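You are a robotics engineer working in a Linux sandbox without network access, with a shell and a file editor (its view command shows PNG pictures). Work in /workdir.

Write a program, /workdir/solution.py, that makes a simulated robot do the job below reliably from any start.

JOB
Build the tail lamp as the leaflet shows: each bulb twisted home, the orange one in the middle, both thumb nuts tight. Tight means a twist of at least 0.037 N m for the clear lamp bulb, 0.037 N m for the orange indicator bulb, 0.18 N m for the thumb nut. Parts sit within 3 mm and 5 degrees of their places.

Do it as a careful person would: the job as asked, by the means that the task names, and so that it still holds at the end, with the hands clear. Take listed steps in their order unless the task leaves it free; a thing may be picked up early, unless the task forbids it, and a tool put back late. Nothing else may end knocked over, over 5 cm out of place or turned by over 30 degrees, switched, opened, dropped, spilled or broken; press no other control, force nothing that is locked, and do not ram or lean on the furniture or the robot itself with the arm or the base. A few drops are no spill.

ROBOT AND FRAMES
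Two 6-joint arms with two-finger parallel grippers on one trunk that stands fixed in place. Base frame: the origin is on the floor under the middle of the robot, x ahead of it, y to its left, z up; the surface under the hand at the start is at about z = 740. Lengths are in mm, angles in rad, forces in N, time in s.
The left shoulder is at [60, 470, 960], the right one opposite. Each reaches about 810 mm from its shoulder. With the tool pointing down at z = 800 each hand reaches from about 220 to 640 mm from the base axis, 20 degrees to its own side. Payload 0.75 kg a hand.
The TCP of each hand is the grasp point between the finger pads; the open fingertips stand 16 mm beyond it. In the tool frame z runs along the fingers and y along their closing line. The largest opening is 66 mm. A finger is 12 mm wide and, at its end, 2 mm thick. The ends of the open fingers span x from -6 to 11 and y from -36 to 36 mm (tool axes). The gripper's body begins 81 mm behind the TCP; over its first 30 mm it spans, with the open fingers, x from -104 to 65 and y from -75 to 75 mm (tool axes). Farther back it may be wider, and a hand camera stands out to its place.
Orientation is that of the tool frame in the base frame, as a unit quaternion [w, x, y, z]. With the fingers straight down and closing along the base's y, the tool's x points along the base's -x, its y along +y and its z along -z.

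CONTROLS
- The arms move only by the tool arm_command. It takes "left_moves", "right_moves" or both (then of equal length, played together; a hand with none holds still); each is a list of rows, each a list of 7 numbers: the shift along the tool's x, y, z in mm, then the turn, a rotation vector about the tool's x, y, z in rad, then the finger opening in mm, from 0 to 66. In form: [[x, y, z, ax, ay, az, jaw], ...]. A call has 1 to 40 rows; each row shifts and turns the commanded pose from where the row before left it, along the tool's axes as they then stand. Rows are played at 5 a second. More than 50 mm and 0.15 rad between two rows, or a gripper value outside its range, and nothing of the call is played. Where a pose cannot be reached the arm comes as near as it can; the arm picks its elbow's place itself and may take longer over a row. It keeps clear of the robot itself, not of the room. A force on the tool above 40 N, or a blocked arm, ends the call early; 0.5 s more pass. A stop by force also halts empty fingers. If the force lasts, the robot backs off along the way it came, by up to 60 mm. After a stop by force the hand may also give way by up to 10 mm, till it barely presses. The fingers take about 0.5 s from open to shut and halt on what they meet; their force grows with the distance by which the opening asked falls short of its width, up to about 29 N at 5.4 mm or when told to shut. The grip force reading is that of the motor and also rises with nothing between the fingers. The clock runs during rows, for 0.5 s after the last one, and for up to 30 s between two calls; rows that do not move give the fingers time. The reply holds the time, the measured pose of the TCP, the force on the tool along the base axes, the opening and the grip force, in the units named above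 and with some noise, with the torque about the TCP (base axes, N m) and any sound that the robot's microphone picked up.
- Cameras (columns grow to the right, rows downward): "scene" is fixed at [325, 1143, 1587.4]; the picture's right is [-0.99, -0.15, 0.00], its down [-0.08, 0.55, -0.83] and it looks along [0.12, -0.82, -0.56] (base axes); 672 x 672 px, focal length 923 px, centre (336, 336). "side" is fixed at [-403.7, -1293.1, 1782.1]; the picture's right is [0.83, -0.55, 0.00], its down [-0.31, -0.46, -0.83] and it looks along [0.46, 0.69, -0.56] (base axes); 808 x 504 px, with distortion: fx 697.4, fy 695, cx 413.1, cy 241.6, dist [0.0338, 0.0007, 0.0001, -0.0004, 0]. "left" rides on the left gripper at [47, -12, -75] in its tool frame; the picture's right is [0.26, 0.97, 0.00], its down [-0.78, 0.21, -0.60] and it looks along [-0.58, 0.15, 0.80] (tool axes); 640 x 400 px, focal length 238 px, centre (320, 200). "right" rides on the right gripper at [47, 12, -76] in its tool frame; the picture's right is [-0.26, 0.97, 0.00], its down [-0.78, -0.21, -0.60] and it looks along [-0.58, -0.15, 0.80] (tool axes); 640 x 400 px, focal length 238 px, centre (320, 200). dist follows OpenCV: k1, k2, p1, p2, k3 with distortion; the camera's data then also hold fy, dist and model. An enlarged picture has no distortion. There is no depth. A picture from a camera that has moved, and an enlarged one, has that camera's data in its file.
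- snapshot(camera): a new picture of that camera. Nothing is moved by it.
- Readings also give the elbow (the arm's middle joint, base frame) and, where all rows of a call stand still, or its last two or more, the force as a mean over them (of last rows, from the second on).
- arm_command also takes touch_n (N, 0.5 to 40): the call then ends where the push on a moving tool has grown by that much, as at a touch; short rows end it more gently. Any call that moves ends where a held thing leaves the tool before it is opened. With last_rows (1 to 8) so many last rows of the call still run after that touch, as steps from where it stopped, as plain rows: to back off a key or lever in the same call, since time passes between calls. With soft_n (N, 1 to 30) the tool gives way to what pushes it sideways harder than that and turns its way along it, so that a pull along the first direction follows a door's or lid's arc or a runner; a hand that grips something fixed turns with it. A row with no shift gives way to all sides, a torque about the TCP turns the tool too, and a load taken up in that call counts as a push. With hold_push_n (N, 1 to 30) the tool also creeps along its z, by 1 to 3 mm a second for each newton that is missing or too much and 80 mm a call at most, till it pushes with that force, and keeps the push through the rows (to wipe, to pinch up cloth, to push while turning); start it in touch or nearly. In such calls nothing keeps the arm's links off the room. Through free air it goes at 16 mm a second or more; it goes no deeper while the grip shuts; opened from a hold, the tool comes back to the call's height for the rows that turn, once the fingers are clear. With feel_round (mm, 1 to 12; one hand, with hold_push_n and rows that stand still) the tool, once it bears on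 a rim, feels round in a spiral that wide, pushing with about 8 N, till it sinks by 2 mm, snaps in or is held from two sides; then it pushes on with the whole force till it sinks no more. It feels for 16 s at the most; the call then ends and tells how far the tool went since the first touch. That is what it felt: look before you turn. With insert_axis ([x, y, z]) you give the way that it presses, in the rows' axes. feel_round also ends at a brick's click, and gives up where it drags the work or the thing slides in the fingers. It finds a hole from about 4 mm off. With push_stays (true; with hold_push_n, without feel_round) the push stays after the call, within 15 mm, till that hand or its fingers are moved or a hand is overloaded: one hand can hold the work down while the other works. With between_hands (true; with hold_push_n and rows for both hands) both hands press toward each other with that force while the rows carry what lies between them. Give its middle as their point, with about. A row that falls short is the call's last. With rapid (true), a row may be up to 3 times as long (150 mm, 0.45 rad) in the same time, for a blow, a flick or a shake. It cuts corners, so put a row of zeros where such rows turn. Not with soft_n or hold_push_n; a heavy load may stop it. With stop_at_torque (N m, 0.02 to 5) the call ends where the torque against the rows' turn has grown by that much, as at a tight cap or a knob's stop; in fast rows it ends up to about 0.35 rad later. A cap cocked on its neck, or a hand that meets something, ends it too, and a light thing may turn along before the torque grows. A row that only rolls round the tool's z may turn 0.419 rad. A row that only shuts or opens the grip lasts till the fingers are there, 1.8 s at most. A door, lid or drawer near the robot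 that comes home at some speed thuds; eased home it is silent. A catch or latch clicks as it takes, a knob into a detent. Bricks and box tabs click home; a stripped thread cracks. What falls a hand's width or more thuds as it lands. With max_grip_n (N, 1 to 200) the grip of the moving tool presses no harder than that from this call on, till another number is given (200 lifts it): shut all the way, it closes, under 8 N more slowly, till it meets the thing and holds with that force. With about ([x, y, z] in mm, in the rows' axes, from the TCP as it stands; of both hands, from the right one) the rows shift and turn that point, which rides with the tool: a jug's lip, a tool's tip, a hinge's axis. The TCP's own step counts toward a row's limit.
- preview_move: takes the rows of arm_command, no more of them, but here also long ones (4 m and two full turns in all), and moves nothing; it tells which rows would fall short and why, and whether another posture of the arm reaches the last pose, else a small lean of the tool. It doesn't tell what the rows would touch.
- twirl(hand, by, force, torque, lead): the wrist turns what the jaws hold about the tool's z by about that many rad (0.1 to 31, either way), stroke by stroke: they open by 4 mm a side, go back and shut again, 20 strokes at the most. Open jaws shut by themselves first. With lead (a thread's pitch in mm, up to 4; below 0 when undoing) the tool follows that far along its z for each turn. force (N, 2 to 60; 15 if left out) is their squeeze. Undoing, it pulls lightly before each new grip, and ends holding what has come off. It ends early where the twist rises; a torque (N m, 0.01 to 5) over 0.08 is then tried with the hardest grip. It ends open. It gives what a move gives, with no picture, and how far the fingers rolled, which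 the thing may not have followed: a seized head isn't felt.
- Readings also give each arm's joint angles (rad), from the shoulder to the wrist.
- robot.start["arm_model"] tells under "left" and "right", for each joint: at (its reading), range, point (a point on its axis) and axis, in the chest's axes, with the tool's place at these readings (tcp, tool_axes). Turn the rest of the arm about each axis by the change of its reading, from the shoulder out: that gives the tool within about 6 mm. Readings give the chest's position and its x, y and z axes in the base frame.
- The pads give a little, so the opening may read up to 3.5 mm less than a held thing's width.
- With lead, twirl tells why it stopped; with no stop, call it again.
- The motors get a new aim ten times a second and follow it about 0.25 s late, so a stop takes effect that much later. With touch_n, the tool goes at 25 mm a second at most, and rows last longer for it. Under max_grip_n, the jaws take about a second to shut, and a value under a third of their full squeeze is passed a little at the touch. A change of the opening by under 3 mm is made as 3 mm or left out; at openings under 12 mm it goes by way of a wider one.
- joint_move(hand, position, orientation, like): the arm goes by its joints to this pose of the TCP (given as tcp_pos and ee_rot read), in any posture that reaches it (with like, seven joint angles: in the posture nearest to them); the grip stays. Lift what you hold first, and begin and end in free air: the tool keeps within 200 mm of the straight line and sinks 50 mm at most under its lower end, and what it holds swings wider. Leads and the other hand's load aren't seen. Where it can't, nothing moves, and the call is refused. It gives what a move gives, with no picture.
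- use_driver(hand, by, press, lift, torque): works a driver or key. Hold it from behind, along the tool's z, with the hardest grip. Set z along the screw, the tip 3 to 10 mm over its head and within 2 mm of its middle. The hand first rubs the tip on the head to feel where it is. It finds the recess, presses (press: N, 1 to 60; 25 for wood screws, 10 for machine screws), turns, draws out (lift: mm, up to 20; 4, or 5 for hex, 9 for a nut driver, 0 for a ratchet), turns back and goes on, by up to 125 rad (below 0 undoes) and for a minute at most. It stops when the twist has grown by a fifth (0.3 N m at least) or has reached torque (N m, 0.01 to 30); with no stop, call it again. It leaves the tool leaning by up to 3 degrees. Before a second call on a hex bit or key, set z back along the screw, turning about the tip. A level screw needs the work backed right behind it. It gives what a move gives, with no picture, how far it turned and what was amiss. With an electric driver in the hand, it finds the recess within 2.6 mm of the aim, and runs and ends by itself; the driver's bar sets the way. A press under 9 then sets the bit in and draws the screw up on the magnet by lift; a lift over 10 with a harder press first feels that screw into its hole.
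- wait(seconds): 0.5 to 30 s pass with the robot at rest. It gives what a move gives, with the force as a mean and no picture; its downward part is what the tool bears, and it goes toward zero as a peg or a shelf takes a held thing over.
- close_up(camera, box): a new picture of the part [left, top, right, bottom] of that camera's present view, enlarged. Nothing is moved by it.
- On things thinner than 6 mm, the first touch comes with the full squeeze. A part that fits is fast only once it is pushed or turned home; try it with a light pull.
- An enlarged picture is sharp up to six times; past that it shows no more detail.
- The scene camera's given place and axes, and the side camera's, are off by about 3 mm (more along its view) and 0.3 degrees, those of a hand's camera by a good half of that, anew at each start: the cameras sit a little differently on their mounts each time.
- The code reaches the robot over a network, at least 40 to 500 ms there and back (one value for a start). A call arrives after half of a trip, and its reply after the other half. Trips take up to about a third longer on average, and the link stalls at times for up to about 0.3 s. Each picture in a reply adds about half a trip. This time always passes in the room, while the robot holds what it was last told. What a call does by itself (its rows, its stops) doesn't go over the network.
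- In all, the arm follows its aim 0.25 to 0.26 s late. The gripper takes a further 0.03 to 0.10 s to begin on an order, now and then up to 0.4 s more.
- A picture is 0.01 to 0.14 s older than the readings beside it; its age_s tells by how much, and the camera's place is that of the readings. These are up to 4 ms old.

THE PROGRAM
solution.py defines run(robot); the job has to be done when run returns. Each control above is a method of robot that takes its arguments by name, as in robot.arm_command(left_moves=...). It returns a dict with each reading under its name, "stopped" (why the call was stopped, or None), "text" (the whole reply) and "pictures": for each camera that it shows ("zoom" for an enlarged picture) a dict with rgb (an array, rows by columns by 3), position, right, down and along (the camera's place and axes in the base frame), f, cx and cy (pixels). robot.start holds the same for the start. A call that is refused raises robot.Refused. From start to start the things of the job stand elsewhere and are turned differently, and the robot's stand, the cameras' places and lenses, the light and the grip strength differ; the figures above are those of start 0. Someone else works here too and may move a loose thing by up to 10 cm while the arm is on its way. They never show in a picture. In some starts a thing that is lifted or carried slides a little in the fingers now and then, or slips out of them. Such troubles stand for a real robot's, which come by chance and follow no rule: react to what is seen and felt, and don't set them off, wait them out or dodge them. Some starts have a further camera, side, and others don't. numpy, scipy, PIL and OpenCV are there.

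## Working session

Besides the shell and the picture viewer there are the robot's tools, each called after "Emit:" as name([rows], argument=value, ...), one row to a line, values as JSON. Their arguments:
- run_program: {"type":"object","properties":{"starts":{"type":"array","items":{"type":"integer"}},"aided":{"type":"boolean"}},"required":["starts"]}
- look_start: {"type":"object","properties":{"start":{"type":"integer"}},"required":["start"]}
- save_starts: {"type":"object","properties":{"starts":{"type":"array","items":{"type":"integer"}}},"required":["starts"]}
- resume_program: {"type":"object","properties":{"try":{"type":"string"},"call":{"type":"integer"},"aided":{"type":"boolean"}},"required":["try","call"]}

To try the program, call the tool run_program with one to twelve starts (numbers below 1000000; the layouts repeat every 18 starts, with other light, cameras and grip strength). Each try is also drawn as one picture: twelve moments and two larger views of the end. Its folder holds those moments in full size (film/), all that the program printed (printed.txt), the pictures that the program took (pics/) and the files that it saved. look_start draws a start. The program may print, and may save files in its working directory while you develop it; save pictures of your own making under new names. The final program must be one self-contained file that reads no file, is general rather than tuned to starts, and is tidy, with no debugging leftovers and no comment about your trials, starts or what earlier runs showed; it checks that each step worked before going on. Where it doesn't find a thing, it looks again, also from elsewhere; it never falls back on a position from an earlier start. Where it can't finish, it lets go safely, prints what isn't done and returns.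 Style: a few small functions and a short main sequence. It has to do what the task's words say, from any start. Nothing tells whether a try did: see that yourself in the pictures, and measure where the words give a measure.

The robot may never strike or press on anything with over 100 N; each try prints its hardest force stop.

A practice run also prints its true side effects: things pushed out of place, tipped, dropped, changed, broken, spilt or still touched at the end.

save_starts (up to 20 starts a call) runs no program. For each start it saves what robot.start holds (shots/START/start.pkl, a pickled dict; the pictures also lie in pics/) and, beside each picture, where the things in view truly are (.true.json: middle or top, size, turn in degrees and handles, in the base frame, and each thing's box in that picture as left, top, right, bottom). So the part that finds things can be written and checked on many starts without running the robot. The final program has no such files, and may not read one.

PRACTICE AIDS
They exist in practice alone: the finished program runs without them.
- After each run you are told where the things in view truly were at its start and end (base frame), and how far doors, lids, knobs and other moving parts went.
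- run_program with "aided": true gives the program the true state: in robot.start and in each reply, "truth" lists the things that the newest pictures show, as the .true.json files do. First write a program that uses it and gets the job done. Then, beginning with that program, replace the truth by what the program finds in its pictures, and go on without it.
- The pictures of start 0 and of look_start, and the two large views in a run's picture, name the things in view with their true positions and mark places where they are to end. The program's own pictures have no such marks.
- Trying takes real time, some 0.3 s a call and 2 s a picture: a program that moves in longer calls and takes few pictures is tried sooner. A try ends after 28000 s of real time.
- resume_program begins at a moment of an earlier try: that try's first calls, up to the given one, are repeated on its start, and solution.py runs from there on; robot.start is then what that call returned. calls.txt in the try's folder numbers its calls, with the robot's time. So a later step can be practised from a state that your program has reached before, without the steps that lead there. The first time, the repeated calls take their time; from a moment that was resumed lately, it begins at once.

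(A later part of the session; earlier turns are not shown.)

```bash
cd /workdir; cat src/f_cal.py src/g_find.py src/i_main.py
```

```text
# ---------------------------------------------------------------- calibration

def adjust(arm, sightings, housing, slack):
    """Sets the arm's errors so that its sightings of the housing agree.

    Gives the housing's pose, which may move by slack, and how badly each sighting fits.
    """
    prior = np.diag(np.r_[DOUBT, slack, slack, slack / 200] ** -2.0)
    state = np.r_[arm.errors, 0, 0, 0]
    for tolerance in (1e4, 300, 30, 10, 10):
        arm.errors, placed = state[:-3], housing @ twist([*state[-3:-1], 0, 0, 0, state[-1]])
        A, b, misfits = prior.copy(), -prior @ state, []
        for joints, seen, information in sightings:
            tcp, links = chain(arm.shoulder, joints, arm.errors)
            found = tcp @ arm.eye @ seen
            by_mount = [untwist(inverse(seen) @ twist(e) @ seen) * 1e4 for e in np.eye(6) * 1e-4]
            J = np.c_[link_twists(links, found), np.transpose(by_mount), -np.eye(6)[:, [0, 1, 5]]]
            miss = untwist(inverse(found) @ placed)
            W = np.linalg.inv(np.linalg.inv(information + 1e-6 * np.eye(6)) + np.diag([.15] * 3 + [.001] * 3) ** 2)
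            misfits.append(miss @ W @ miss)
            W = W / (1 + misfits[-1] / tolerance)
            A, b = A + J.T @ W @ J, b + J.T @ W @ miss
        state = state + np.linalg.solve(A, b)
    return placed, np.array(misfits)


def varied_viewpoints(arm, target, count):
    """Views of a point, well above the parts, with joint angles as unlike each other as can be."""
    poses = viewpoints(arm, target, (190, 230, 280, 330), (0, 15, 30, 42, 52))
    joints, bulk = arm.joints(poses), spread(poses, arm.bulk())
    fit = ((arm.strain(poses) < 3) & (np.abs(joints[:, 3]) < 1.3) & (poses[:, 2, 2] < -0.7)
           & (bulk[..., 2].min(1) > TABLE + 90) & (Heights([], 30).headroom(poses, arm.bulk()) > 30)
           & (np.max(bulk[..., 0] - (bulk[..., 2] - TABLE) / 2, axis=1) < max(target[0], 520)))
    poses, joints = poses[fit], joints[fit] * [2, 1, 1, 1, 1.5, 0.5]
    chosen = [0]
    while len(chosen) < count:
        chosen.append(np.linalg.norm(joints[:, None] - joints[chosen], axis=2).min(1).argmax())
    return poses[chosen]


def calibrate(bench, arm, slack):
    """Finds how the arm differs from its readings, by looking at the housing from many sides."""
    placed, sightings, views, misfits = bench.housing.pose, [], [], np.empty(0)
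    stations = varied_viewpoints(arm, apply(placed, Z * DECK), 22)
    for T in sorted(stations[:12], key=lambda T: arm.joints(T)[5]) + list(stations[12:]):
        travel(bench, take_turn(bench, arm), T, 70)
        view = arm.look()
        fit = track(HOUSINGS, [view], placed, LOOSE)
        joints = nominal_joints(arm.shoulder, arm.reading)
        if fit.quality > 0.8 and fit.support > 60:
            views.append(view)
            sightings.append((joints, inverse(view.camera) @ fit.pose, fit.information))
            placed, misfits = adjust(arm, sightings, bench.housing.pose, slack)
        if np.sum(misfits < 25) >= 12:
            break
    if np.sum(misfits < 25) < 8:
        raise Trouble(f"the {arm.side} hand's views of the housing do not agree")
    for view, (joints, *_) in zip(views, sightings):
        view.camera = chain(arm.shoulder, joints, arm.errors)[0] @ arm.eye
    bench.housing.pose = placed
    return views


# ---------------------------------------------------------------- finding things

WORK_LOW, WORK_HIGH = np.array([180, -620]), np.array([730, 620])


def overviews(bench):
    """Views of the middle of the bench: from the fixed cameras, then from the hands."""
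    for camera in ("scene", "side"):
        if whole := bench.robot.start["pictures"].get(camera):
            picture = enlarged(bench.robot, camera, View(whole, stated_camera(whole)), (400, 0, TABLE), 1.3)
            yield View(picture, stated_camera(picture))
    for arm, x, y in itertools.product(bench.arms, (330, 480), (0, 200)):
        yield look_at(bench, arm, [(x, y * arm.outward, TABLE)], 300)


def find_housing(bench):
    for view in overviews(bench):
        _, fit = candidates(HOUSINGS, [view], (120, -450), (720, 450), 5, LOOSE, 8)[0]
        if fit.quality > 0.8 and fit.support > 150:
            return flat(*fit.pose[:2, 3], yaw_of(fit.pose))
    raise Trouble("the housing is nowhere to be seen")


def heading_of(housing, views):
    """The direction from the housing's white plug to its other end."""
    def whiteness(end):
        spots = apply(housing, [[160 * end, y, 16] for y in (-6, 0, 6)])
        return np.median(np.concatenate([view.colours(spots) for view in views]).min(1))
    return housing[:3, 0] * min((-1, 1), key=whiteness)


def sweep(bench, rows):
    """Views of the whole bench, from the nearer the more rows of them there are."""
    xs, ys = np.linspace(250, 640, rows), np.linspace(100, 480, rows - 1)
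    return [look_at(bench, arm, [(x, y * arm.outward, TABLE)], 1040 / rows)
            for arm in bench.arms[::-1] for k, y in enumerate(ys) for x in xs[::(-1) ** k]]


def vacant(bench, kind, T):
    """Tells whether such a part could lie on the table there, for all that is known of the others."""
    within = np.all((WORK_LOW < T[:2, 3]) & (T[:2, 3] < WORK_HIGH))
    return within and (kind is bench.housing.kind or bench.heights(4).at(T[:3, 3]) < TABLE + 1)


def identify(bench, part, T):
    """Looks closely at a place, and notes the pose of any missing part like this one that shows there from two sides."""
    kind, arm = part.kind, bench.nearest_arm(T[:3, 3])
    distance, zoom, span = 145 + kind.radius / 2, np.clip(80 / kind.radius, 1, 1.6), 1.5 * kind.radius + 35
    view = look_at(bench, arm, apply(T, kind.points) * (1, 1, 0) + Z * (TABLE + kind.level), distance, zoom)
    for score, fit in candidates(kind, [view], T[:2, 3] - span, T[:2, 3] + span, 3):
        colour = colour_of(view, np.r_[fit.pose[:2, 3], TABLE + kind.level])
        wanted = [other for other in bench.missing() if other.kind is kind and other.colour in (None, colour)]
        if wanted and score > kind.sure and vacant(bench, kind, fit.pose) and tilt_of(fit.pose) < tilt_of(kind.rests[0]) + 0.2:
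            second = look_at(bench, arm, apply(fit.pose, kind.points), distance, zoom, [view])
            if Fit(kind.shape, [second], fit.pose, reach=2).quality > CONVINCING:
                wanted[0].pose = fit.pose


def side_views(bench, arm, points, distance, zoom, count):
    """Whole and enlarged views of some points from several sides."""
    whole, close = [], []
    for _ in range(count):
        whole.append(look_at(bench, arm, points, distance, unlike=whole))
        close.append(arm.look(points.mean(0), zoom))
    return whole, close


def room_for(bench, part, T):
    """Places near the pose T where the middle of a part can be: over its home, or clear of the other parts."""
    (x, y, _), home = apply(T, part.kind.middle), apply(bench.housing.pose @ part.home, part.kind.middle)
    places = np.mgrid[x - 80:x + 80:2.5, y - 80:y + 80:2.5, TABLE + 4:TABLE + 90:2.5].reshape(3, -1).T
    solid = [other for other in bench.known() if (other.kind, part.kind) != (BULBS, LENSES)]
    clear = (places[:, 2] > Heights(solid, 0).at(places) - 2) & (places[:, 0] < bench.back + 30)
    return np.r_[places[clear], home + np.outer(np.arange(0, 35, 2.5), Z)]


def can_rest(bench, kind, T, places):
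    """Tells whether a part at the pose T has its middle at one of the places and lies on something."""
    return (np.linalg.norm(places - apply(T, kind.middle), axis=1).min() < 5
            and bench.heights(10).headroom(T, kind.points) < 6 and kind.shape.lowest(T) > TABLE - 5)


def identify_fallen(bench, part, T):
    """Looks round a place for a part that may lie any way up, and notes its pose if fresh views bear it out."""
    def views_of(T, distance, count):
        points = np.minimum(apply(T, kind.points), (np.inf, np.inf, TABLE + 50))
        return side_views(bench, bench.nearest_arm(T[:3, 3]), points, distance + kind.radius / 4, kind.zoom, count)[1]

    kind, places = part.kind, room_for(bench, part, T)
    sketches = [Sketch(view, places, bench.known()) for view in views_of(T, 210, 3)]
    fits = tumbled_fits(kind, sketches, places, [T, bench.housing.pose @ part.home], bench.chance)
    fits = [fit for fit in fits if fit.quality > 0.38 and can_rest(bench, kind, fit.pose, places)]
    if fits:
        found = max(fits, key=lambda fit: fit.support * fit.quality).pose
        views = masked(views_of(found, 180, 2), bench.known(), apply(found, kind.points))
        fit = Fit(kind.shape, views, found, NEAR, 2)
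        if fit.quality > CONVINCING and part.colour in (None, *(colour_of(view, apply(found, kind.middle)) for view in views)):
            part.pose = shift(0, 0, max(TABLE - kind.shape.lowest(fit.pose), 0)) @ fit.pose


def masked(views, parts, above=np.zeros((1, 3))):
    """Masks some parts in the views, as far as they stand higher than some points."""
    for view, part in itertools.product(views, parts):
        for box in (apply(part.pose, box) for box in part.kind.boxes):
            if box[:, 2].max() > above[:, 2].max() + 5:
                view.hide(box, 1)
    return views


def search(bench, views, look_closely=identify):
    """Looks closely wherever the views seem to show a missing part."""
    for part in bench.missing():
        if part.pose is None:
            for score, fit in candidates(part.kind, masked(views, bench.known()), WORK_LOW - 40, WORK_HIGH + 40, 30)[:8]:
                if score > part.kind.sure / 7 and part.pose is None and vacant(bench, part.kind, fit.pose):
                    look_closely(bench, part, fit.pose)


def locate(bench, part):
    """Looks for a part where it was last seen, then round that place, then all over the bench."""
    last, part.pose = part.pose, None
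    look_closely = identify_fallen if bench.variety and part.kind.tumble.any() else identify
    try:
        for x, y in [(0, 0), *circle(100, sides=6)]:
            if last is not None and part.pose is None:
                look_closely(bench, part, shift(x, y, 0) @ last)
        if part.pose is None:
            search(bench, sweep(bench, 5), look_closely)
        if part.pose is None:
            raise Trouble(f"the {part.name} is nowhere to be seen")
    finally:
        part.pose = last if part.pose is None else part.pose


def survey(bench, housing):
    """Calibrates the arms and finds every part."""
    for part in bench.parts:
        part.pose = None
    for arm in bench.arms:
        park(bench, arm)
    housing.pose = find_housing(bench)
    views = calibrate(bench, bench.arms[0], 10) + calibrate(bench, bench.arms[1], 0.01)
    bench.heading = heading_of(housing.pose, views)
    bench.move_lamp(housing.pose)
    search(bench, views + sweep(bench, 4))
    for part in bench.parts:
        if part.pose is None and part.home is not None:
            locate(bench, part)
    ahead = np.concatenate([apply(part.pose, part.kind.points)[:, 0] for part in bench.known()])
    bench.front, bench.back = ahead.min(), max(ahead.max(), bench.back)
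    for a, b in itertools.combinations(bench.parts, 2):
        if a.name == b.name and (a.pose - b.pose)[:3, 3] @ bench.heading > 0:
            a.pose, b.pose = b.pose, a.pose


# ---------------------------------------------------------------- the job

def let_go(bench):
    """Frees both hands; what they carry is put down on the bench."""
    for arm in bench.arms:
        if arm.load:
            spots = free_spots(bench, arm.load, arm.load.kind.rests)
            put_down(bench, arm, np.r_[spots, shift(0, 0, 10) @ spots])
        elif arm.jaw == 0:
            release(arm)


def attempt(bench, step, part):
    """Does a step; after trouble it frees the hands, finds the lamp anew and tries again."""
    for again in range(10):
        bench.variety = min(again, 3)
        try:
            let_go(bench)
            if again and part is not bench.housing:
                locate_lamp(bench)
            step(bench, part)
            return True
        except (Trouble, bench.robot.Refused) as trouble:
            print(f"{step.__name__}, {part.name}: {trouble}")
    return False


def leaflet(bench):
    return [(survey, bench.housing),
            *((step, bulb) for bulb in bench.all(BULBS) for step in (mount, tighten)),
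            *((mount, part) for part in bench.all(LENSES) + bench.all(BEZELS)),
            *((step, nut) for nut in bench.all(NUTS) for step in (mount, tighten))]


def leave(bench, housing):
    for arm in bench.arms:
        park(bench, arm)


def run(robot):
    bench = Bench(robot)
    steps = leaflet(bench)
    while steps and attempt(bench, *steps[0]):
        steps.pop(0)
    attempt(bench, leave, bench.housing)
    for step, part in steps:
        print(f"Not done: {step.__name__} the {part.name}")
```

```bash
cd /workdir; cat src/h_steps.py; cat dev/h1.py; cat tmp/lg.sh
```

```text
# ---------------------------------------------------------------- taking and putting

HELD, SLID = (2, 0.3, 2, 0.05, 0.15, 0.03), (4, 1, 4, 0.15, 0.15, 0.1)
ON_THE_RIM = [twist([3 * i, 3 * j, 2.4 * (i * i + j * j), 0.08 * j, -0.08 * i, 0]) for i in (-1, 0, 1) for j in (-1, 0, 1)]


def seen(part, fit):
    if fit.quality < CONVINCING:
        raise Trouble(f"the {part.name} is not seen where it should be")
    return fit.pose


def refit_load(arm):
    """Sees how the part now sits in the fingers, where it may have swung or slid."""
    part = arm.load
    views = [arm.look(part.pose[:3, 3], part.kind.zoom)]
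    guesses = [shift(0, 0, -down) @ arm.tcp @ shift(aside, 0, 0) @ about(PAD[:3, 3], turn(Y * swung)) @ arm.in_hand
               for down in (0, 5, 10, 15) for aside in (0, -6, 6) for swung in (0, -0.2, 0.2)]
    held = best_fit(part.kind.shape, views, guesses[:3], HELD, 4, arm.tcp)
    slid = best_fit(part.kind.shape, views, guesses, SLID, 6, arm.tcp)
    part.pose = seen(part, slid if slid.quality > held.quality + 0.15 else held)
    arm.in_hand = inverse(arm.tcp) @ part.pose


def bare(bench, views, newest=None):
    """Masks the parts in the lamp and the newest one, so that the views show only the housing."""
    covering = [part for part in bench.parts if part.seated or part is newest]
    return masked(views, [part for part in covering if not (part.kind is BEZELS and bench.housing.kind is LAMPS)])


def follow_lamp(bench, views, newest=None):
    """Notes the lamp's pose if the views show it near where it was, and tells whether they do."""
    fit = track(bench.housing.kind, bare(bench, views, newest), bench.housing.pose)
    if near := fit.quality > 0.55 and fit.support > 45 and gap(fit.pose, bench.housing.pose) < 20:
        bench.move_lamp(fit.pose)
    return near


def locate_lamp(bench):
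    housing, arm = bench.housing, bench.nearest_arm(bench.housing.pose[:3, 3])
    if not follow_lamp(bench, side_views(bench, arm, apply(housing.pose, housing.kind.points), 230, 1, 2)[0]):
        for part in bench.parts:
            if part.seated:
                part.pose = None
        try:
            locate(bench, housing)
        finally:
            bench.move_lamp(housing.pose)


def grip(arm, part, squeeze):
    set_jaw(arm, 0, max_grip_n=squeeze)
    if not -4 < arm.width - part.kind.width < 8:
        raise Trouble(f"the fingers closed to {arm.width} mm on what should be the {part.name}")


def release(arm, play=12):
    arm.unload()
    set_jaw(arm, min(arm.width + play, OPEN))
    rise(arm, 40)


def pick(bench, arm, part, hold):
    kind = part.kind
    take_turn(bench, arm).jaw = opening(kind)
    travel(bench, arm, part.pose @ hold, 12)
    part.pose = seen(part, Fit(kind.shape, [arm.look(part.pose[:3, 3], kind.zoom)], part.pose))
    closing = (part.pose @ hold)[:3, 1]
    descend(arm, part.pose @ hold, 1.2, Z - closing * closing[2])
    in_hand = inverse(arm.tcp) @ part.pose
    in_hand[1, 3] = inverse(hold)[1, 3]
    grip(arm, part, kind.squeeze)
    arm.load, arm.in_hand = part, in_hand
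    rise(arm, 30)
    refit_load(arm)


def easiest(bench, arm, poses):
    """Tells at which of some poses the hand can best put its load."""
    cost = Effort(bench, overlap=5)(arm, poses @ inverse(arm.in_hand), arm.width + 5)
    if not np.isfinite(cost).any():
        raise Trouble(f"the {arm.load.name} cannot be put in place as it is held")
    return np.argmin(cost + np.linalg.norm(poses[:, :2, 3] - arm.load.pose[:2, 3], axis=1) / 50 + poses[:, 2, 3])


def put_down(bench, arm, spots):
    spots = np.concatenate(spots[:, None] @ arm.load.kind.sides)
    T = spots[easiest(bench, arm, spots)] @ inverse(arm.in_hand)
    travel(bench, arm, T)
    lower(arm, T)
    release(arm)


def pull_clear(bench, part):
    """Moves a part that is hemmed in to a free spot, in whatever grip the fingers can get."""
    if not (ways := list(pinches(bench, part))):
        raise Trouble(f"no hand can get at the {part.name}")
    _, arm, T, jaw = min(ways, key=lambda way: way[0])
    as_it_lies = shift(*-part.pose[:2, 3], -part.kind.shape.lowest(part.pose)) @ part.pose
    take_turn(bench, arm).jaw = jaw
    travel(bench, arm, T, 12)
    descend(arm, T)
    set_jaw(arm, 0, max_grip_n=part.kind.squeeze)
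    arm.load, arm.in_hand = part, inverse(arm.tcp) @ part.pose
    rise(arm, 30)
    put_down(bench, arm, free_spots(bench, part, [as_it_lies]))


def fetch(bench, part, seats):
    """Gets a part into a hand that can take it to one of its seats, changing the grip on the way if need be."""
    for _ in range(6):
        if choice := plan(bench, part, bench.housing.pose @ seats):
            arm, side, hold, spot = choice
            part.pose = part.pose @ side
            pick(bench, arm, part, hold)
            if spot is None:
                return arm
            put_down(bench, arm, spot[None])
        else:
            pull_clear(bench, part)
        locate(bench, part)
    raise Trouble(f"no grip gets the {part.name} to its place")


def bring(bench, part, seats):
    """Carries a part to just over one of its seats. Gives the arm and the pose of that seat."""
    arm = fetch(bench, part, seats)
    seat = seats[easiest(bench, arm, bench.housing.pose @ seats)]
    travel(bench, arm, bench.housing.pose @ seat @ inverse(arm.in_hand), 16)
    refit_load(arm)
    fit = Fit(bench.housing.kind.shape, bare(bench, [arm.look()], part), bench.housing.pose, (1, 1, .3, .003, .003, .005), 2)
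    if fit.count > 80:
        bench.move_lamp(seen(bench.housing, fit))
    return arm, bench.housing.pose @ seat


def at_home(bench, part, proud):
    """Tells whether the part is level at its home, or stands proud of it by so much."""
    home = bench.housing.pose @ shift(0, 0, proud) @ part.home
    above = apply(part.pose - home, part.kind.boxes[0])[:, 2]
    return gap(part.pose, home) < 4.5 and max(above.max(), -above.mean()) < 2.7 + proud / 3


def sits(bench, arm, part, proud=0.0):
    """Looks from two sides whether the part is at its home."""
    kind, part.pose = part.kind, bench.housing.pose @ shift(0, 0, proud) @ part.home
    whole, close = side_views(bench, arm, apply(part.pose, kind.points), 170 + kind.radius / 3, kind.zoom ** 1.5, 2)
    if not follow_lamp(bench, whole, part):
        locate_lamp(bench)
    home = bench.housing.pose @ shift(0, 0, proud) @ part.home
    guesses = [home, shift(0, 0, 4) @ home, *(home @ T for T in ON_THE_RIM if kind is LENSES)]
    close = masked(close, [other for other in bench.parts if other.seated], apply(home, kind.points))
    part.pose = seen(part, best_fit(kind.shape, close, guesses, NEAR, 3))
    return at_home(bench, part, proud)


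# ---------------------------------------------------------------- the steps of the job

def insert_bulb(bench, bulb):
    arm, seat = bring(bench, bulb, shift(0, 0, 1.5) @ bulb.home @ yaws(24))
    descend(arm, shift(0, 0, 17) @ seat @ inverse(arm.in_hand), 0.6)
    if lower(arm, seat @ inverse(arm.in_hand)) > 6:
        raise Trouble(f"the {bulb.name} does not go into its socket")
    release(arm, 14)
    return arm


def seat_lens(bench, lens):
    """Dips one corner of the lens into its pocket, slides it into the pocket's corner and lets the rest sink."""
    arm, seat = bring(bench, lens, lens.home @ yaws(2))
    x, y = np.copysign(1, -inverse(arm.in_hand)[:2, 2])
    corner = np.array([x, y, 0]) * 31.6
    tipped = about(corner, turn(unit(np.cross(Z, corner)) * 8 * DEG)) @ inverse(arm.in_hand)
    descend(arm, seat @ shift(-2.5 * x, -2.5 * y, 8) @ tipped)
    settle(arm, seat @ shift(-2.5 * x, -2.5 * y, 1) @ tipped, 1, 1)
    shove(arm, seat @ shift(1.6 * x, 1.6 * y, 1) @ tipped, (seat[:3, :2] * (x, y)).T)
    release(arm)
    return arm


def lay_bezel(bench, bezel):
    """Sets the bezel over the tops of the lenses, down which it slides."""
    bench.housing.kind = HOUSINGS
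    arm, seat = bring(bench, bezel, shift(0, 0, 64) @ yaws(2))
    descend(arm, seat @ inverse(arm.in_hand), 0.8)
    lower(arm, shift(0, 0, -7.5) @ seat @ inverse(arm.in_hand))
    release(arm, 4.5)
    bench.housing.kind = LAMPS
    return arm


def sight_stud(bench, arm, seat):
    """Holds the nut aside, out of the camera's line to the stud under its seat, and tells where that stud is."""
    hover, stud = seat @ inverse(arm.in_hand), flat(*seat[:2, 3], 0)
    aside, to_camera = -unit(hover[:2, 0]), (hover @ arm.eye - seat)[:3, 3]
    travel(bench, arm, shift(*aside * max(20, 42 + 40 * to_camera[:2] @ aside / to_camera[2]), 40) @ hover)
    view = arm.look(apply(stud, Z * STUD_TOP), 2.5)
    view.hide(apply(arm.load.pose, NUT.solids[0]))
    fit = best_fit(STUD, [view], [stud, *(shift(x, y, 0) @ stud for x, y in circle(3, sides=6))], LEVEL, 2)
    if fit.quality < CONVINCING:
        raise Trouble("the stud is not seen where it should be")
    return fit.pose[:2, 3]


def start_nut(bench, nut):
    arm, seat = bring(bench, nut, shift(0, 0, 7.5) @ nut.home @ yaws(24))
    seat[:2, 3] = sight_stud(bench, arm, seat)
    descend(arm, shift(0, 0, 11) @ seat @ inverse(arm.in_hand), 0.6)
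    if lower(arm, seat @ inverse(arm.in_hand)) > 6:
        raise Trouble("the nut does not go on to its stud")
    release(arm, 10)
    return arm


def mount(bench, part):
    """Puts a part in its place, unless a second look shows that the last try got it there."""
    put, proud = {BULBS: (insert_bulb, 1), LENSES: (seat_lens, 0), BEZELS: (lay_bezel, 0), NUTS: (start_nut, 7.5)}[part.kind]
    locate(bench, part)
    if not (at_home(bench, part, proud) or sits(bench, put(bench, part), part, proud)):
        raise Trouble(f"the {part.name} does not sit in its place")
    part.seated = True


KNOB_LEVEL, KNOB_JAW = 44.0, 38.0


def steady(bench, arm):
    """Holds the housing by the stud, or the nut on it, at the arm's own end, leaning out of the other hand's way."""
    nut = max(bench.all(NUTS), key=lambda nut: (bench.housing.pose @ nut.home)[1, 3] * arm.outward)
    poses = bench.housing.pose @ shift(nut.home[0, 3], 0, KNOB_LEVEL) @ grips(yaws(12))
    outward = -poses[:, :3, 2] @ bench.housing.pose[:3, 0] * np.sign(nut.home[0, 3])
    take_turn(bench, arm).jaw = opening(NUTS)
    cost = Effort(bench, nut if nut.seated else None)(arm, poses, arm.jaw) - 8 * np.minimum(outward, 0.55)
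    travel(bench, arm, poses[cost.argmin()], 12)
    descend(arm, poses[cost.argmin()])
    set_jaw(arm, 0, max_grip_n=15)
    if arm.width < 4:
        raise Trouble("the fingers missed the stud")


def stroke_range(bench, arm, part):
    """Where the hand begins a stroke round a part, and how far it can roll from there.

    A hand that has to lean to reach the part rolls only while it closes nearly along its lean.
    """
    other, effort, rolls = bench.other(arm), Effort(bench, part), np.arange(-2.7, 2.71, 0.1)
    knob, obstacle = flat(*part.pose[:2, 3], 0, KNOB_LEVEL), apply(other.tcp, other.bulk())
    for lean in np.arange(0, 25, 1.5) * DEG:
        T = knob @ turn(unit(np.cross(Z, arm.shoulder - knob[:3, 3])) * lean) @ DOWN @ shift(0, 0, -PAD[2, 3])
        poses = np.array([T @ turn(Z * roll) for roll in rolls - arm.joints(T)[5]])
        clearance = np.linalg.norm(spread(poses, GRIPPER_BODY)[:, :, None] - obstacle, axis=-1).min((1, 2))
        usable = (np.isfinite(effort(arm, poses, KNOB_JAW)) & (arm.strain(poses) < 4.5) & (clearance > 40)
                  & (lean * (1 - np.abs(np.sin(rolls))) < 1.6 * DEG))
        runs = np.flatnonzero(np.diff(np.r_[0, usable, 0])).reshape(-1, 2)
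        first, end = max(runs, key=np.ptp, default=(0, 0))
        if end - first > 6:
            return poses[first], rolls[end - 1] - rolls[first]
    raise Trouble(f"no hand can twist the {part.name}")


def roll(arm, angle):
    """Turns the hand about its own axis, and tells the torque that holds it back."""
    drive(arm, [arm.aim @ turn(Z * angle * share) for share in (0.5, 1)], rest=3)
    return arm.torque


def stroke(arm, part, pull, angles, enough):
    """Grips a part, presses it down, turns it and rolls back open. Tells the greatest torque on the way."""
    grip(arm, part, 200 if part.kind is NUTS else 25)
    glide(arm, shift(*pull, -1.5) @ arm.tcp)
    before, peak = part.turned, 0.0
    for angle in angles:
        if peak < enough:
            part.turned += angle
            peak = max(peak, roll(arm, angle))
    set_jaw(arm, KNOB_JAW)
    relax(arm)
    roll(arm, before - part.turned)
    return peak


def centred(arm, part, T, rises=(0,)):
    """The tool pose T, shifted as far as the part is now seen from where it was."""
    view, before = arm.look(part.pose[:3, 3], 2), part.pose
    guesses = [flat(*before[:2, 3], 0, before[2, 3] + rise - TABLE) for rise in rises]
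    part.pose = seen(part, best_fit(part.kind.shape, [view], guesses, (3, 3, 2, 0.003, 0.003, 0.1)))
    return shift(*(part.pose - before)[:2, 3], 0) @ T


def screw(arm, part, start, length):
    """Turns a part until it has withstood the twist under two grips.

    The long strokes also draw the housing back to where it was. Near home the strokes are short, with the
    part in the middle of the pads, as slipping fingers creep off.
    """
    idle = np.median([roll(arm, 0.125) for _ in range(5)])
    roll(arm, -0.625)
    free_run, firm, enough = (37.0, 0.2, 0.35) if part.kind is NUTS else (1.1, 0.17, 0.17)
    limit, anchor, stuck = max(free_run, part.turned) + 9, part.pose[:2, 3], []
    while sum(stuck[-3:]) < 2:
        if part.turned > limit:
            raise Trouble(f"the {part.name} turns without getting tight")
        start, left = centred(arm, part, start), free_run - part.turned
        if left > 0.3:
            settle(arm, start, 1, 2)
            peak = stroke(arm, part, np.clip(anchor - part.pose[:2, 3], -2, 2), [min(left, length)], idle + enough)
        else:
            settle(arm, start @ shift(-2.5, 0, 0), 1, 2)
            peak = stroke(arm, part, (0, 0), [0.125] * 4, idle + enough)
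        stuck.append(peak > idle + firm)


def tighten(bench, part):
    """One hand twists a bulb or a nut home while the other steadies the housing."""
    arm = bench.nearest_arm(apply(bench.housing.pose, 20 * part.home[0, 3] * X))
    steady(bench, bench.other(arm))
    part.pose = bench.housing.pose @ part.home
    start, length = stroke_range(bench, arm, part)
    arm.jaw = KNOB_JAW
    travel(bench, arm, start @ turn(Z * length / 2), 12)
    start = centred(arm, part, start, (0, 4, 8))
    descend(arm, start, 2)
    screw(arm, part, start, length)
    rise(arm, 40)
    release(bench.other(arm))
    if not sits(bench, arm, part):
        raise Trouble(f"the {part.name} is not all the way home")

# ---- dev tracing
import pickle, time, builtins, sys, base64, traceback
LOG=open('log.txt','a'); G=globals(); B=[None]; NOW=[0]; TRUTH={}
def log(*a): builtins.print(f'{NOW[0]:6.0f}',*a,file=LOG,flush=True)
def print(*a): log('!!',*a); builtins.print(f'{NOW[0]:.0f}',*a)
np.set_printoptions(precision=1,suppress=True,linewidth=200)
def dv(A,B): return untwist(inverse(A)@B)*[1,1,1,57.3,57.3,57.3]
def wrap(owner,name):
    def deco(f):
        old=G[name] if owner is None else getattr(owner,name)
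        def new(*a,**k): return f(old,*a,**k)
        new.__name__=name
        G.__setitem__(name,new) if owner is None else setattr(owner,name,new)
    return deco
@wrap(View,'__init__')
def _(old,self,picture,camera): old(self,picture,camera); self.raw={k:picture[k] for k in('rgb','f','cx','cy')}
@wrap(Fit,'__init__')
def _(old,self,shape,views,guess,*a,**k): old(self,shape,views,guess,*a,**k); self.shape,self.views,self.guess,self.opts=shape,views,guess,(a,k); FITS[:]=[self]
NP=[0]; SH=dict(HOUSING=HOUSING,BEZEL=BEZEL,BLOCK=BLOCK,NUT=NUT,STUD=STUD,LAMP=LAMP,LENS=LENS,BULB=BULB)
def keep(tag,fit,extra={}):
    NP[0]+=1; sh=[k for k,v in G.items() if v is fit.shape][0]
    pickle.dump(dict(**extra,shape=sh,pose=fit.pose,guess=fit.guess,opts=fit.opts,q=fit.quality,truth=TRUTH.get('t'),views=[({**v.raw,'rgb':cv2.imencode('.png',v.raw['rgb'])[1]},v.camera,np.packbits(v.free>0)) for v in fit.views]),open(f'f{NP[0]:03d}_{tag}_{sh}.pk','wb'))
    return f'#{NP[0]}'
def near(name,T):
    ts=[t for t in TRUTH.get('t') or [] if all(w in t['name'] for w in name.split())]
    t=min(ts,key=lambda t:np.linalg.norm(t['centre']-T[:3,3]),default=None)
    return '' if t is None else f"true {np.array(t['centre'])} y{t['yaw']:.0f} t{t['tilt']}"
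class Spy:
    def __init__(s,r): s.r,s.start,s.Refused,s.n=r,r.start,r.Refused,0
    def __getattr__(s,name):
        def call(**k):
            r=getattr(s.r,name)(**k); s.n+=1; NOW[0]=r.get('time_s',NOW[0])
            if r.get('truth') and r.get('pictures'): TRUTH['t']=r['truth']
            x=' '.join(l for l in r['text'].split('\n') if any(w in l.lower() for w in('sound','heard','thud','crack','click')))
            if x or r.get('stopped'): log('  ~~',r.get('stopped'),x[:200])
            return r
        return call
@wrap(None,'seen')
def _(old,part,fit,*a):
    who=sys._getframe(2).f_code.co_name
    log(f'  {who} {part.name} q{fit.quality:.2f} n{fit.support:.0f} at',fit.pose[:3,3],'d',dv(fit.guess if part.pose is None or fit.shape is STUD else part.pose,fit.pose),near(part.name,fit.pose),keep(who,fit)); return old(part,fit,*a)
FITS=[]
@wrap(None,'at_home')
def _(old,bench,part,proud):
    r=old(bench,part,proud); H=bench.housing.pose@shift(0,0,proud)@part.home
    if gap(H,part.pose)<20: log(f'  home {r}',(part.pose-H)[:3,3],f't{tilt_of(part.pose)/DEG:.0f}')
    return r
LASTFIT=[None]
@wrap(None,'tumbled_fits')
def _(old,*a): r=old(*a); LASTFIT[0]=max(r,key=lambda f:f.support*f.quality); return r
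@wrap(None,'identify_fallen')
def _(old,bench,part,T):
    extra=dict(T=T,parts=[p.pose for p in bench.parts],k=bench.parts.index(part)); old(bench,part,T); fit=LASTFIT[0]; LASTFIT[0]=None; c=FITS[0]
    log(f'  fallen {part.name} {part.pose is not None} q{fit.quality:.2f} n{fit.support:.0f} at',apply(fit.pose,part.kind.middle),f't{tilt_of(fit.pose)/DEG:.0f}',near(part.name,fit.pose),keep('fallen',fit,extra))
    if len(c.views)==2: log(f'    confirm q{c.quality:.2f} n{c.support:.0f} at',apply(c.pose,part.kind.middle),f't{tilt_of(c.pose)/DEG:.0f}',keep('confirm',c))
@wrap(None,'best_fit')
def _(old,shape,*a):
    fit=old(shape,*a)
    if shape is STUD: log(f'  stud q{fit.quality:.2f} n{fit.support:.0f} d',dv(a[1][0],fit.pose)[:2],keep('stud',fit))
    return fit
@wrap(None,'pull_clear')
def _(old,*a): log('  pull_clear'); old(*a)
@wrap(None,'track')
def _(old,kind,views,T,*a):
    fit=old(kind,views,T,*a)
    if not a: log(f'  track q{fit.quality:.2f} n{fit.support:.0f} d',dv(T,fit.pose),near('housing',fit.pose),keep('track',fit))
    return fit
@wrap(None,'candidates')
def _(old,kind,views,*a,**k):
    r=old(kind,views,*a,**k)
    if len(views)==1: log('  cand',[n for n,v in G.items() if v is kind][0],r[0][1].pose[:2,3],' '.join(f'{s:.2f}/{f.quality:.2f}' for s,f in r[:3]),keep('cand',r[0][1]))
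    return r
@wrap(None,'plan')
def _(old,bench,part,seats):
    r=old(bench,part,seats)
    if r is None: return log('  plan None')
    arm,side,hold,spot=r; log('  plan',arm.side,'q',arm.joints(part.pose@side@hold),'lean',np.degrees(np.arccos(-(part.pose@hold)[2,2]-1e-9)).round(),None if spot is None else np.r_[spot[:2,3],tilt_of(spot)/DEG]); return r
@wrap(None,'settle')
def _(old,arm,T,*a):
    n=arm.robot.n
    try: return old(arm,T,*a)
    finally:
        if a[:2]!=(2,9) and arm.robot.n>n or arm.robot.n>n+6: log(f'    settle {arm.side} {arm.robot.n-n}x',arm.miss(T)*[1,1,1,57,57,57],'Fz',arm.push)
@wrap(None,'lower')
def _(old,arm,T): n=arm.robot.n; r=old(arm,T); log(f'  lower {arm.robot.n-n}x',arm.miss(T)*[1,1,1,57,57,57],'Fz',arm.push,'q',arm.joints(T)); return r
@wrap(None,'shove')
def _(old,arm,T,w): n=arm.robot.n; old(arm,T,w); m=arm.miss(T); log(f'  shove {arm.robot.n-n}x',w@m[:3],m[2:]*[1,57,57,57],'Fz',arm.push)
@wrap(None,'set_jaw')
def _(old,arm,jaw,**k):
    old(arm,jaw,**k)
    if jaw==0 and not ROLL: log('  grip',arm.side,arm.width,arm.reply[arm.side+'_grip_force'])
ROLL=[]
@wrap(None,'roll')
def _(old,arm,a): r=old(arm,a); ROLL.append(f'{r*100:.0f}'+(f'(w{arm.width} g{arm.reply[arm.side+"_grip_force"]})' if ROLL[-1:]==['|'] else '')); return r
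@wrap(None,'stroke')
def _(old,arm,*a):
    start=arm.tcp; ROLL.append('|')
    try: return old(arm,*a)
    finally: log('   stroke',' '.join(ROLL),arm.miss(start)[:3]); ROLL.clear()
@wrap(None,'stroke_range')
def _(old,bench,arm,part): r=old(bench,arm,part); log('  range',arm.side,arm.joints(r[0]),round(r[1],1),'lean',np.degrees(np.arccos(-r[0][2,2]-1e-9)).round()); return r
@wrap(None,'calibrate')
def _(old,bench,arm,s): r=old(bench,arm,s); log('  cal',arm.side,len(r),arm.errors[JOINT_LINKS]/DEG); return r
def dump(bench,k):
    d=dict(k=k,arms=[{n:v for n,v in a.__dict__.items() if n not in('robot','reply','load')} for a in bench.arms],parts=[(p.pose,p.seated) for p in bench.parts],b={n:getattr(bench,n) for n in('front','back','heading')},lamp=bench.housing.kind is LAMPS,pics={k:{**p,'rgb':p['rgb'].shape} for k,p in bench.robot.start['pictures'].items()},model=bench.robot.start['arm_model'])
    bench.robot.wait(seconds=.5); pickle.dump(d,open(f'step{k}.pkl','wb'))
@wrap(Bench,'__init__')
def _(old,bench,robot):
    robot=Spy(robot); B[0]=bench
    if 'STATE' not in G: return old(bench,robot)
    d=pickle.loads(base64.b64decode(STATE)); robot.start['arm_model']=d['model']; robot.start['pictures']={k:{**p,'rgb':np.zeros(p['rgb'],np.uint8)} for k,p in d['pics'].items()}
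    old(bench,robot); bench.__dict__.update(d['b']); G['FIRST']=d['k']
    for a,x in zip(bench.arms,d['arms']): a.__dict__.update(x)
    for p,x in zip(bench.parts,d['parts']): p.pose,p.seated=x
    if d['lamp']: bench.housing.kind=LAMPS
@wrap(None,'attempt')
def _(old,bench,step,part):
    k=(leaflet(bench)+[(step,part)]).index((step,part))
    if k<G.get('FIRST',0) or 15>k>G.get('LAST',99): return True
    if k: dump(bench,k)
    import resource; log(f'== {k} {step.__name__} {part.name} (call {bench.robot.n}) {resource.getrusage(0).ru_maxrss>>10}MB')
    try: return old(bench,step,part)
    except Exception: log(traceback.format_exc()); raise
#!/bin/bash
awk -v a=$2 -v b=$3 '$1>=a && $1<=b' /workdir/runs/${1/_/_start}/log.txt | grep -v -E "${4:-settle|track q0.[89]|grip }" | sed -e 's/  */ /g' -e 's/\[ /[/g' | cut -c1-170
```

```bash
cd /workdir; tmp/lg.sh 050_765833 0 1200 | head -70; diff <(grep -n postures tmp/src_045/b_shapes.py) <(grep -n postures src/b_shapes.py)
```

```text
 0 == 0 survey housing (call 0) 92MB
 12 cand HOUSINGS [358.3 114.2] 0.81/0.96 0.31/0.56 0.29/0.57 #1
 96 cal left 12 [-0.2 0.4 -0.5 -0.5 -0.5 2.6]
 169 cal right 12 [-0.9 -0.1 -0.1 1.6 0.2 0.1]
 287 cand BEZELS [471.7 118.3] 0.56/0.82 0.20/0.47 0.18/0.46 #2
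 311 cand BLOCKS [348.8 -192.2] 0.82/0.96 0.30/0.56 0.28/0.53 #3
 325 cand NUTS [292.2 -271.8] 0.92/0.94 0.18/0.41 0.09/0.21 #4
 338 cand NUTS [525.5 -132.4] 0.91/0.94 0.20/0.42 0.17/0.40 #5
 364 cand LENSES [240.1 59.7] 0.28/0.37 0.27/0.35 0.17/0.22 #6
 371 cand LENSES [302.2 475. ] 0.29/0.39 0.27/0.35 0.25/0.34 #7
 375 cand LENSES [296.8 366.6] 0.34/0.49 0.24/0.36 0.21/0.31 #8
 377 cand LENSES [278.3 340.8] 0.21/0.33 0.18/0.29 0.15/0.22 #9
 382 cand LENSES [215. 69.9] 0.32/0.43 0.28/0.38 0.27/0.36 #10
 387 cand LENSES [297.3 365.7] 0.25/0.42 0.23/0.33 0.17/0.27 #11
 391 cand LENSES [212.1 75.2] 0.27/0.34 0.27/0.36 0.25/0.32 #12
 396 cand LENSES [303.3 366.2] 0.21/0.31 0.19/0.29 0.18/0.28 #13
 406 cand LENSES [222.5 100.2] 0.28/0.37 0.28/0.38 0.23/0.30 #14
 413 cand LENSES [302. 475.] 0.30/0.41 0.27/0.37 0.26/0.36 #15
 417 cand LENSES [303.7 367. ] 0.21/0.31 0.21/0.30 0.20/0.29 #16
 419 cand LENSES [278. 340.2] 0.23/0.37 0.16/0.24 0.16/0.26 #17
 424 cand LENSES [221.2 100.9] 0.32/0.42 0.31/0.41 0.30/0.41 #18
 428 cand LENSES [301. 320.4] 0.25/0.42 0.24/0.34 0.23/0.36 #19
 433 cand LENSES [253.9 93.2] 0.29/0.38 0.28/0.35 0.25/0.33 #20
 438 cand LENSES [305.5 322.1] 0.27/0.41 0.24/0.34 0.20/0.29 #21
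 449 cand LENSES [221.9 100.1] 0.29/0.38 0.28/0.37 0.16/0.21 #22
 455 cand LENSES [302.1 474.9] 0.28/0.38 0.26/0.34 0.25/0.33 #23
 459 cand LENSES [304.9 366.5] 0.25/0.35 0.21/0.33 0.20/0.29 #24
 461 cand LENSES [322.7 349.6] 0.23/0.35 0.16/0.24 0.16/0.25 #25
 466 cand LENSES [215.2 70. ] 0.33/0.44 0.32/0.42 0.29/0.38 #26
 471 cand LENSES [303.2 320.7] 0.23/0.39 0.21/0.31 0.16/0.26 #27
 476 cand LENSES [254. 93.2] 0.28/0.36 0.28/0.36 0.25/0.33 #28
 481 cand LENSES [305.7 321.9] 0.26/0.41 0.24/0.34 0.19/0.29 #29
 504 cand BULBS [561. -42.2] 0.37/0.62 0.11/0.33 0.08/0.28 #30
 515 cand BULBS [214.2 -77.5] 0.39/0.79 0.10/0.35 0.07/0.24 #31
 532 cand BULBS [485.2 -75.6] 0.49/0.78 0.15/0.42 0.07/0.22 #32
 686 cand LENSES [215.1 69.3] 0.26/0.35 0.26/0.34 0.25/0.34 #33
 692 cand LENSES [317.1 451.8] 0.27/0.36 0.27/0.36 0.26/0.36 #34
 695 cand LENSES [279.3 347.8] 0.25/0.35 0.24/0.35 0.23/0.33 #35
 699 cand LENSES [271.7 456.5] 0.26/0.37 0.26/0.36 0.24/0.32 #36
 703 cand LENSES [323.7 342.8] 0.28/0.40 0.27/0.39 0.25/0.36 #37
 706 cand LENSES [272.6 461.2] 0.30/0.41 0.29/0.39 0.25/0.34 #38
 712 cand LENSES [254.5 93.5] 0.40/0.54 0.28/0.38 0.26/0.36 #39
 718 cand LENSES [317.3 451.6] 0.30/0.40 0.28/0.38 0.27/0.37 #40
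 728 cand LENSES [246.9 62.5] 0.28/0.38 0.27/0.36 0.24/0.32 #41
 734 cand LENSES [295.2 476.4] 0.26/0.36 0.26/0.36 0.19/0.25 #42
 738 cand LENSES [279.4 348. ] 0.24/0.34 0.23/0.33 0.22/0.32 #43
 742 cand LENSES [295.6 476.8] 0.27/0.36 0.27/0.37 0.24/0.32 #44
 746 cand LENSES [297.4 367.7] 0.34/0.49 0.25/0.36 0.23/0.33 #45
 749 cand LENSES [285.5 433. ] 0.30/0.42 0.28/0.38 0.25/0.33 #46
 755 cand LENSES [254.4 93.3] 0.40/0.54 0.29/0.39 0.29/0.38 #47
 761 cand LENSES [317.2 451.6] 0.37/0.49 0.29/0.39 0.27/0.36 #48
 771 cand LENSES [215.1 68.9] 0.27/0.35 0.26/0.35 0.24/0.32 #49
 777 cand LENSES [272.8 461.6] 0.28/0.39 0.27/0.37 0.27/0.36 #50
 781 cand LENSES [323.5 348. ] 0.25/0.36 0.21/0.30 0.18/0.26 #51
 785 cand LENSES [293.1 432.6] 0.27/0.38 0.25/0.34 0.15/0.20 #52
 788 cand LENSES [323.5 342.5] 0.27/0.38 0.25/0.36 0.18/0.26 #53
 792 cand LENSES [317.1 451.1] 0.27/0.38 0.27/0.37 0.25/0.34 #54
 798 cand LENSES [254.6 93.4] 0.43/0.57 0.31/0.40 0.30/0.41 #55
 803 cand LENSES [316.8 451. ] 0.28/0.37 0.27/0.36 0.25/0.35 #56
 803 !! survey, housing: the red lens is nowhere to be seen
 809 cand HOUSINGS [358.2 114.4] 0.81/0.97 0.31/0.56 0.29/0.56 #57
 883 cal left 12 [0.1 0.5 -0.4 -0.5 -0.5 2.5]
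 960 cal right 12 [-0.5 0.1 -0.2 1.6 0.3 0.1]
 1072 cand BEZELS [475.8 120.6] 0.58/0.84 0.25/0.54 0.21/0.51 #58
 1095 cand BLOCKS [355.1 -190.5] 0.83/0.96 0.30/0.57 0.27/0.52 #59
 1108 cand NUTS [299.3 -270.4] 0.91/0.93 0.20/0.43 0.14/0.32 #60
 1122 cand NUTS [531.6 -129.5] 0.88/0.94 0.17/0.37 0.09/0.22 #61
 1148 cand LENSES [219.9 69.5] 0.25/0.34 0.25/0.34 0.23/0.32 #62
 1154 cand LENSES [295.4 432.6] 0.27/0.37 0.25/0.36 0.24/0.34 #63
 1157 cand LENSES [326.7 349.8] 0.22/0.32 0.21/0.30 0.17/0.26 #64
0a1
> 174:        self.postures = np.concatenate([yaws(count)[:count // folds + 1] @ rests[0], *(yaws(48) @ T for T in rests[2:])])
```

```bash
cd /workdir; grep -n -E "==|!!" runs/050_start432795/log.txt | cut -c1-150 | tail -40; grep -n -E "==|!!|~~" runs/050_start826818/log.txt | cut -c1-150 | tail -40
```

```text
1:     0 == 0 survey housing (call 0) 93MB
26:   626 !! survey, housing: the orange lens is nowhere to be seen
48:  1286 == 1 mount clear bulb (call 528) 245MB
69:  1432 == 2 tighten clear bulb (call 606) 245MB
89:  1559 == 3 mount orange bulb (call 675) 245MB
103:  1654 == 4 tighten orange bulb (call 726) 245MB
126:  1786 == 5 mount clear bulb (call 807) 245MB
140:  1860 == 6 tighten clear bulb (call 846) 245MB
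161:  2000 == 7 mount red lens (call 927) 245MB
183:  2245 !! mount, red lens: the red lens is nowhere to be seen
234:  2696 !! mount, red lens: no grip gets the red lens to its place
285:  3165 !! mount, red lens: no grip gets the red lens to its place
336:  3635 !! mount, red lens: no grip gets the red lens to its place
387:  4106 !! mount, red lens: no grip gets the red lens to its place
418:  4365 !! mount, red lens: the red lens slipped out of the fingers
469:  4830 !! mount, red lens: no grip gets the red lens to its place
521:  5301 !! mount, red lens: no grip gets the red lens to its place
573:  5788 !! mount, red lens: no grip gets the red lens to its place
614:  6152 !! mount, red lens: the red lens slipped out of the fingers
615:  6153 == 15 leave housing (call 3069) 245MB
616:  6162 !! Not done: mount the red lens
617:  6162 !! Not done: mount the orange lens
618:  6162 !! Not done: mount the clear lens
619:  6162 !! Not done: mount the bezel
620:  6162 !! Not done: mount the nut
621:  6162 !! Not done: tighten the nut
622:  6162 !! Not done: mount the nut
623:  6162 !! Not done: tighten the nut
1:     0 == 0 survey housing (call 0) 93MB
75:   778 !! survey, housing: the bezel is nowhere to be seen
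122:  1511 == 1 mount clear bulb (call 673) 234MB
136:  1585 == 2 tighten clear bulb (call 712) 234MB
162:  1724 == 3 mount orange bulb (call 804) 234MB
175:  1793 == 4 tighten orange bulb (call 838) 234MB
199:  1925 == 5 mount clear bulb (call 925) 234MB
213:  1999 == 6 tighten clear bulb (call 966) 234MB
233:  2119 == 7 mount red lens (call 1038) 234MB
249:  2366 !! mount, red lens: the red lens is nowhere to be seen
265:  2466 == 8 mount orange lens (call 1208) 234MB
281:  2682 !! mount, orange lens: the orange lens is nowhere to be seen
296:  2783 == 9 mount clear lens (call 1376) 234MB
310:  2842 == 10 mount bezel (call 1411) 234MB
331:  2996 !! mount, bezel: the bezel is not seen where it should be
345:  3110 !! mount, bezel: no hand can get at the bezel
362:  3357 !! mount, bezel: the housing is nowhere to be seen
367:  3415 == 11 mount nut (call 1681) 234MB
390:  3740 !! mount, nut: the nut is nowhere to be seen
406:  3949 !! mount, nut: the housing is nowhere to be seen
423:  4123 !! mount, nut: the housing is nowhere to be seen
440:  4316 !! mount, nut: the housing is nowhere to be seen
457:  4498 !! mount, nut: the housing is nowhere to be seen
474:  4730 !! mount, nut: the housing is nowhere to be seen
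491:  4975 !! mount, nut: the housing is nowhere to be seen
508:  5220 !! mount, nut: the housing is nowhere to be seen
525:  5392 !! mount, nut: the housing is nowhere to be seen
534:  5457   ~~ stopped in row 5 (right hand): the force on the tool passed its limit at 40 N (the readings are from after the stop); the commanded po
535:  5457 !! mount, nut: stopped in row 5 (right hand): the force on the tool passed its limit at 40 N (the readings are from after the stop); the co
536:  5458 == 15 leave housing (call 2951) 235MB
537:  5460 !! Not done: mount the nut
538:  5460 !! Not done: tighten the nut
539:  5460 !! Not done: mount the nut
540:  5460 !! Not done: tighten the nut
```

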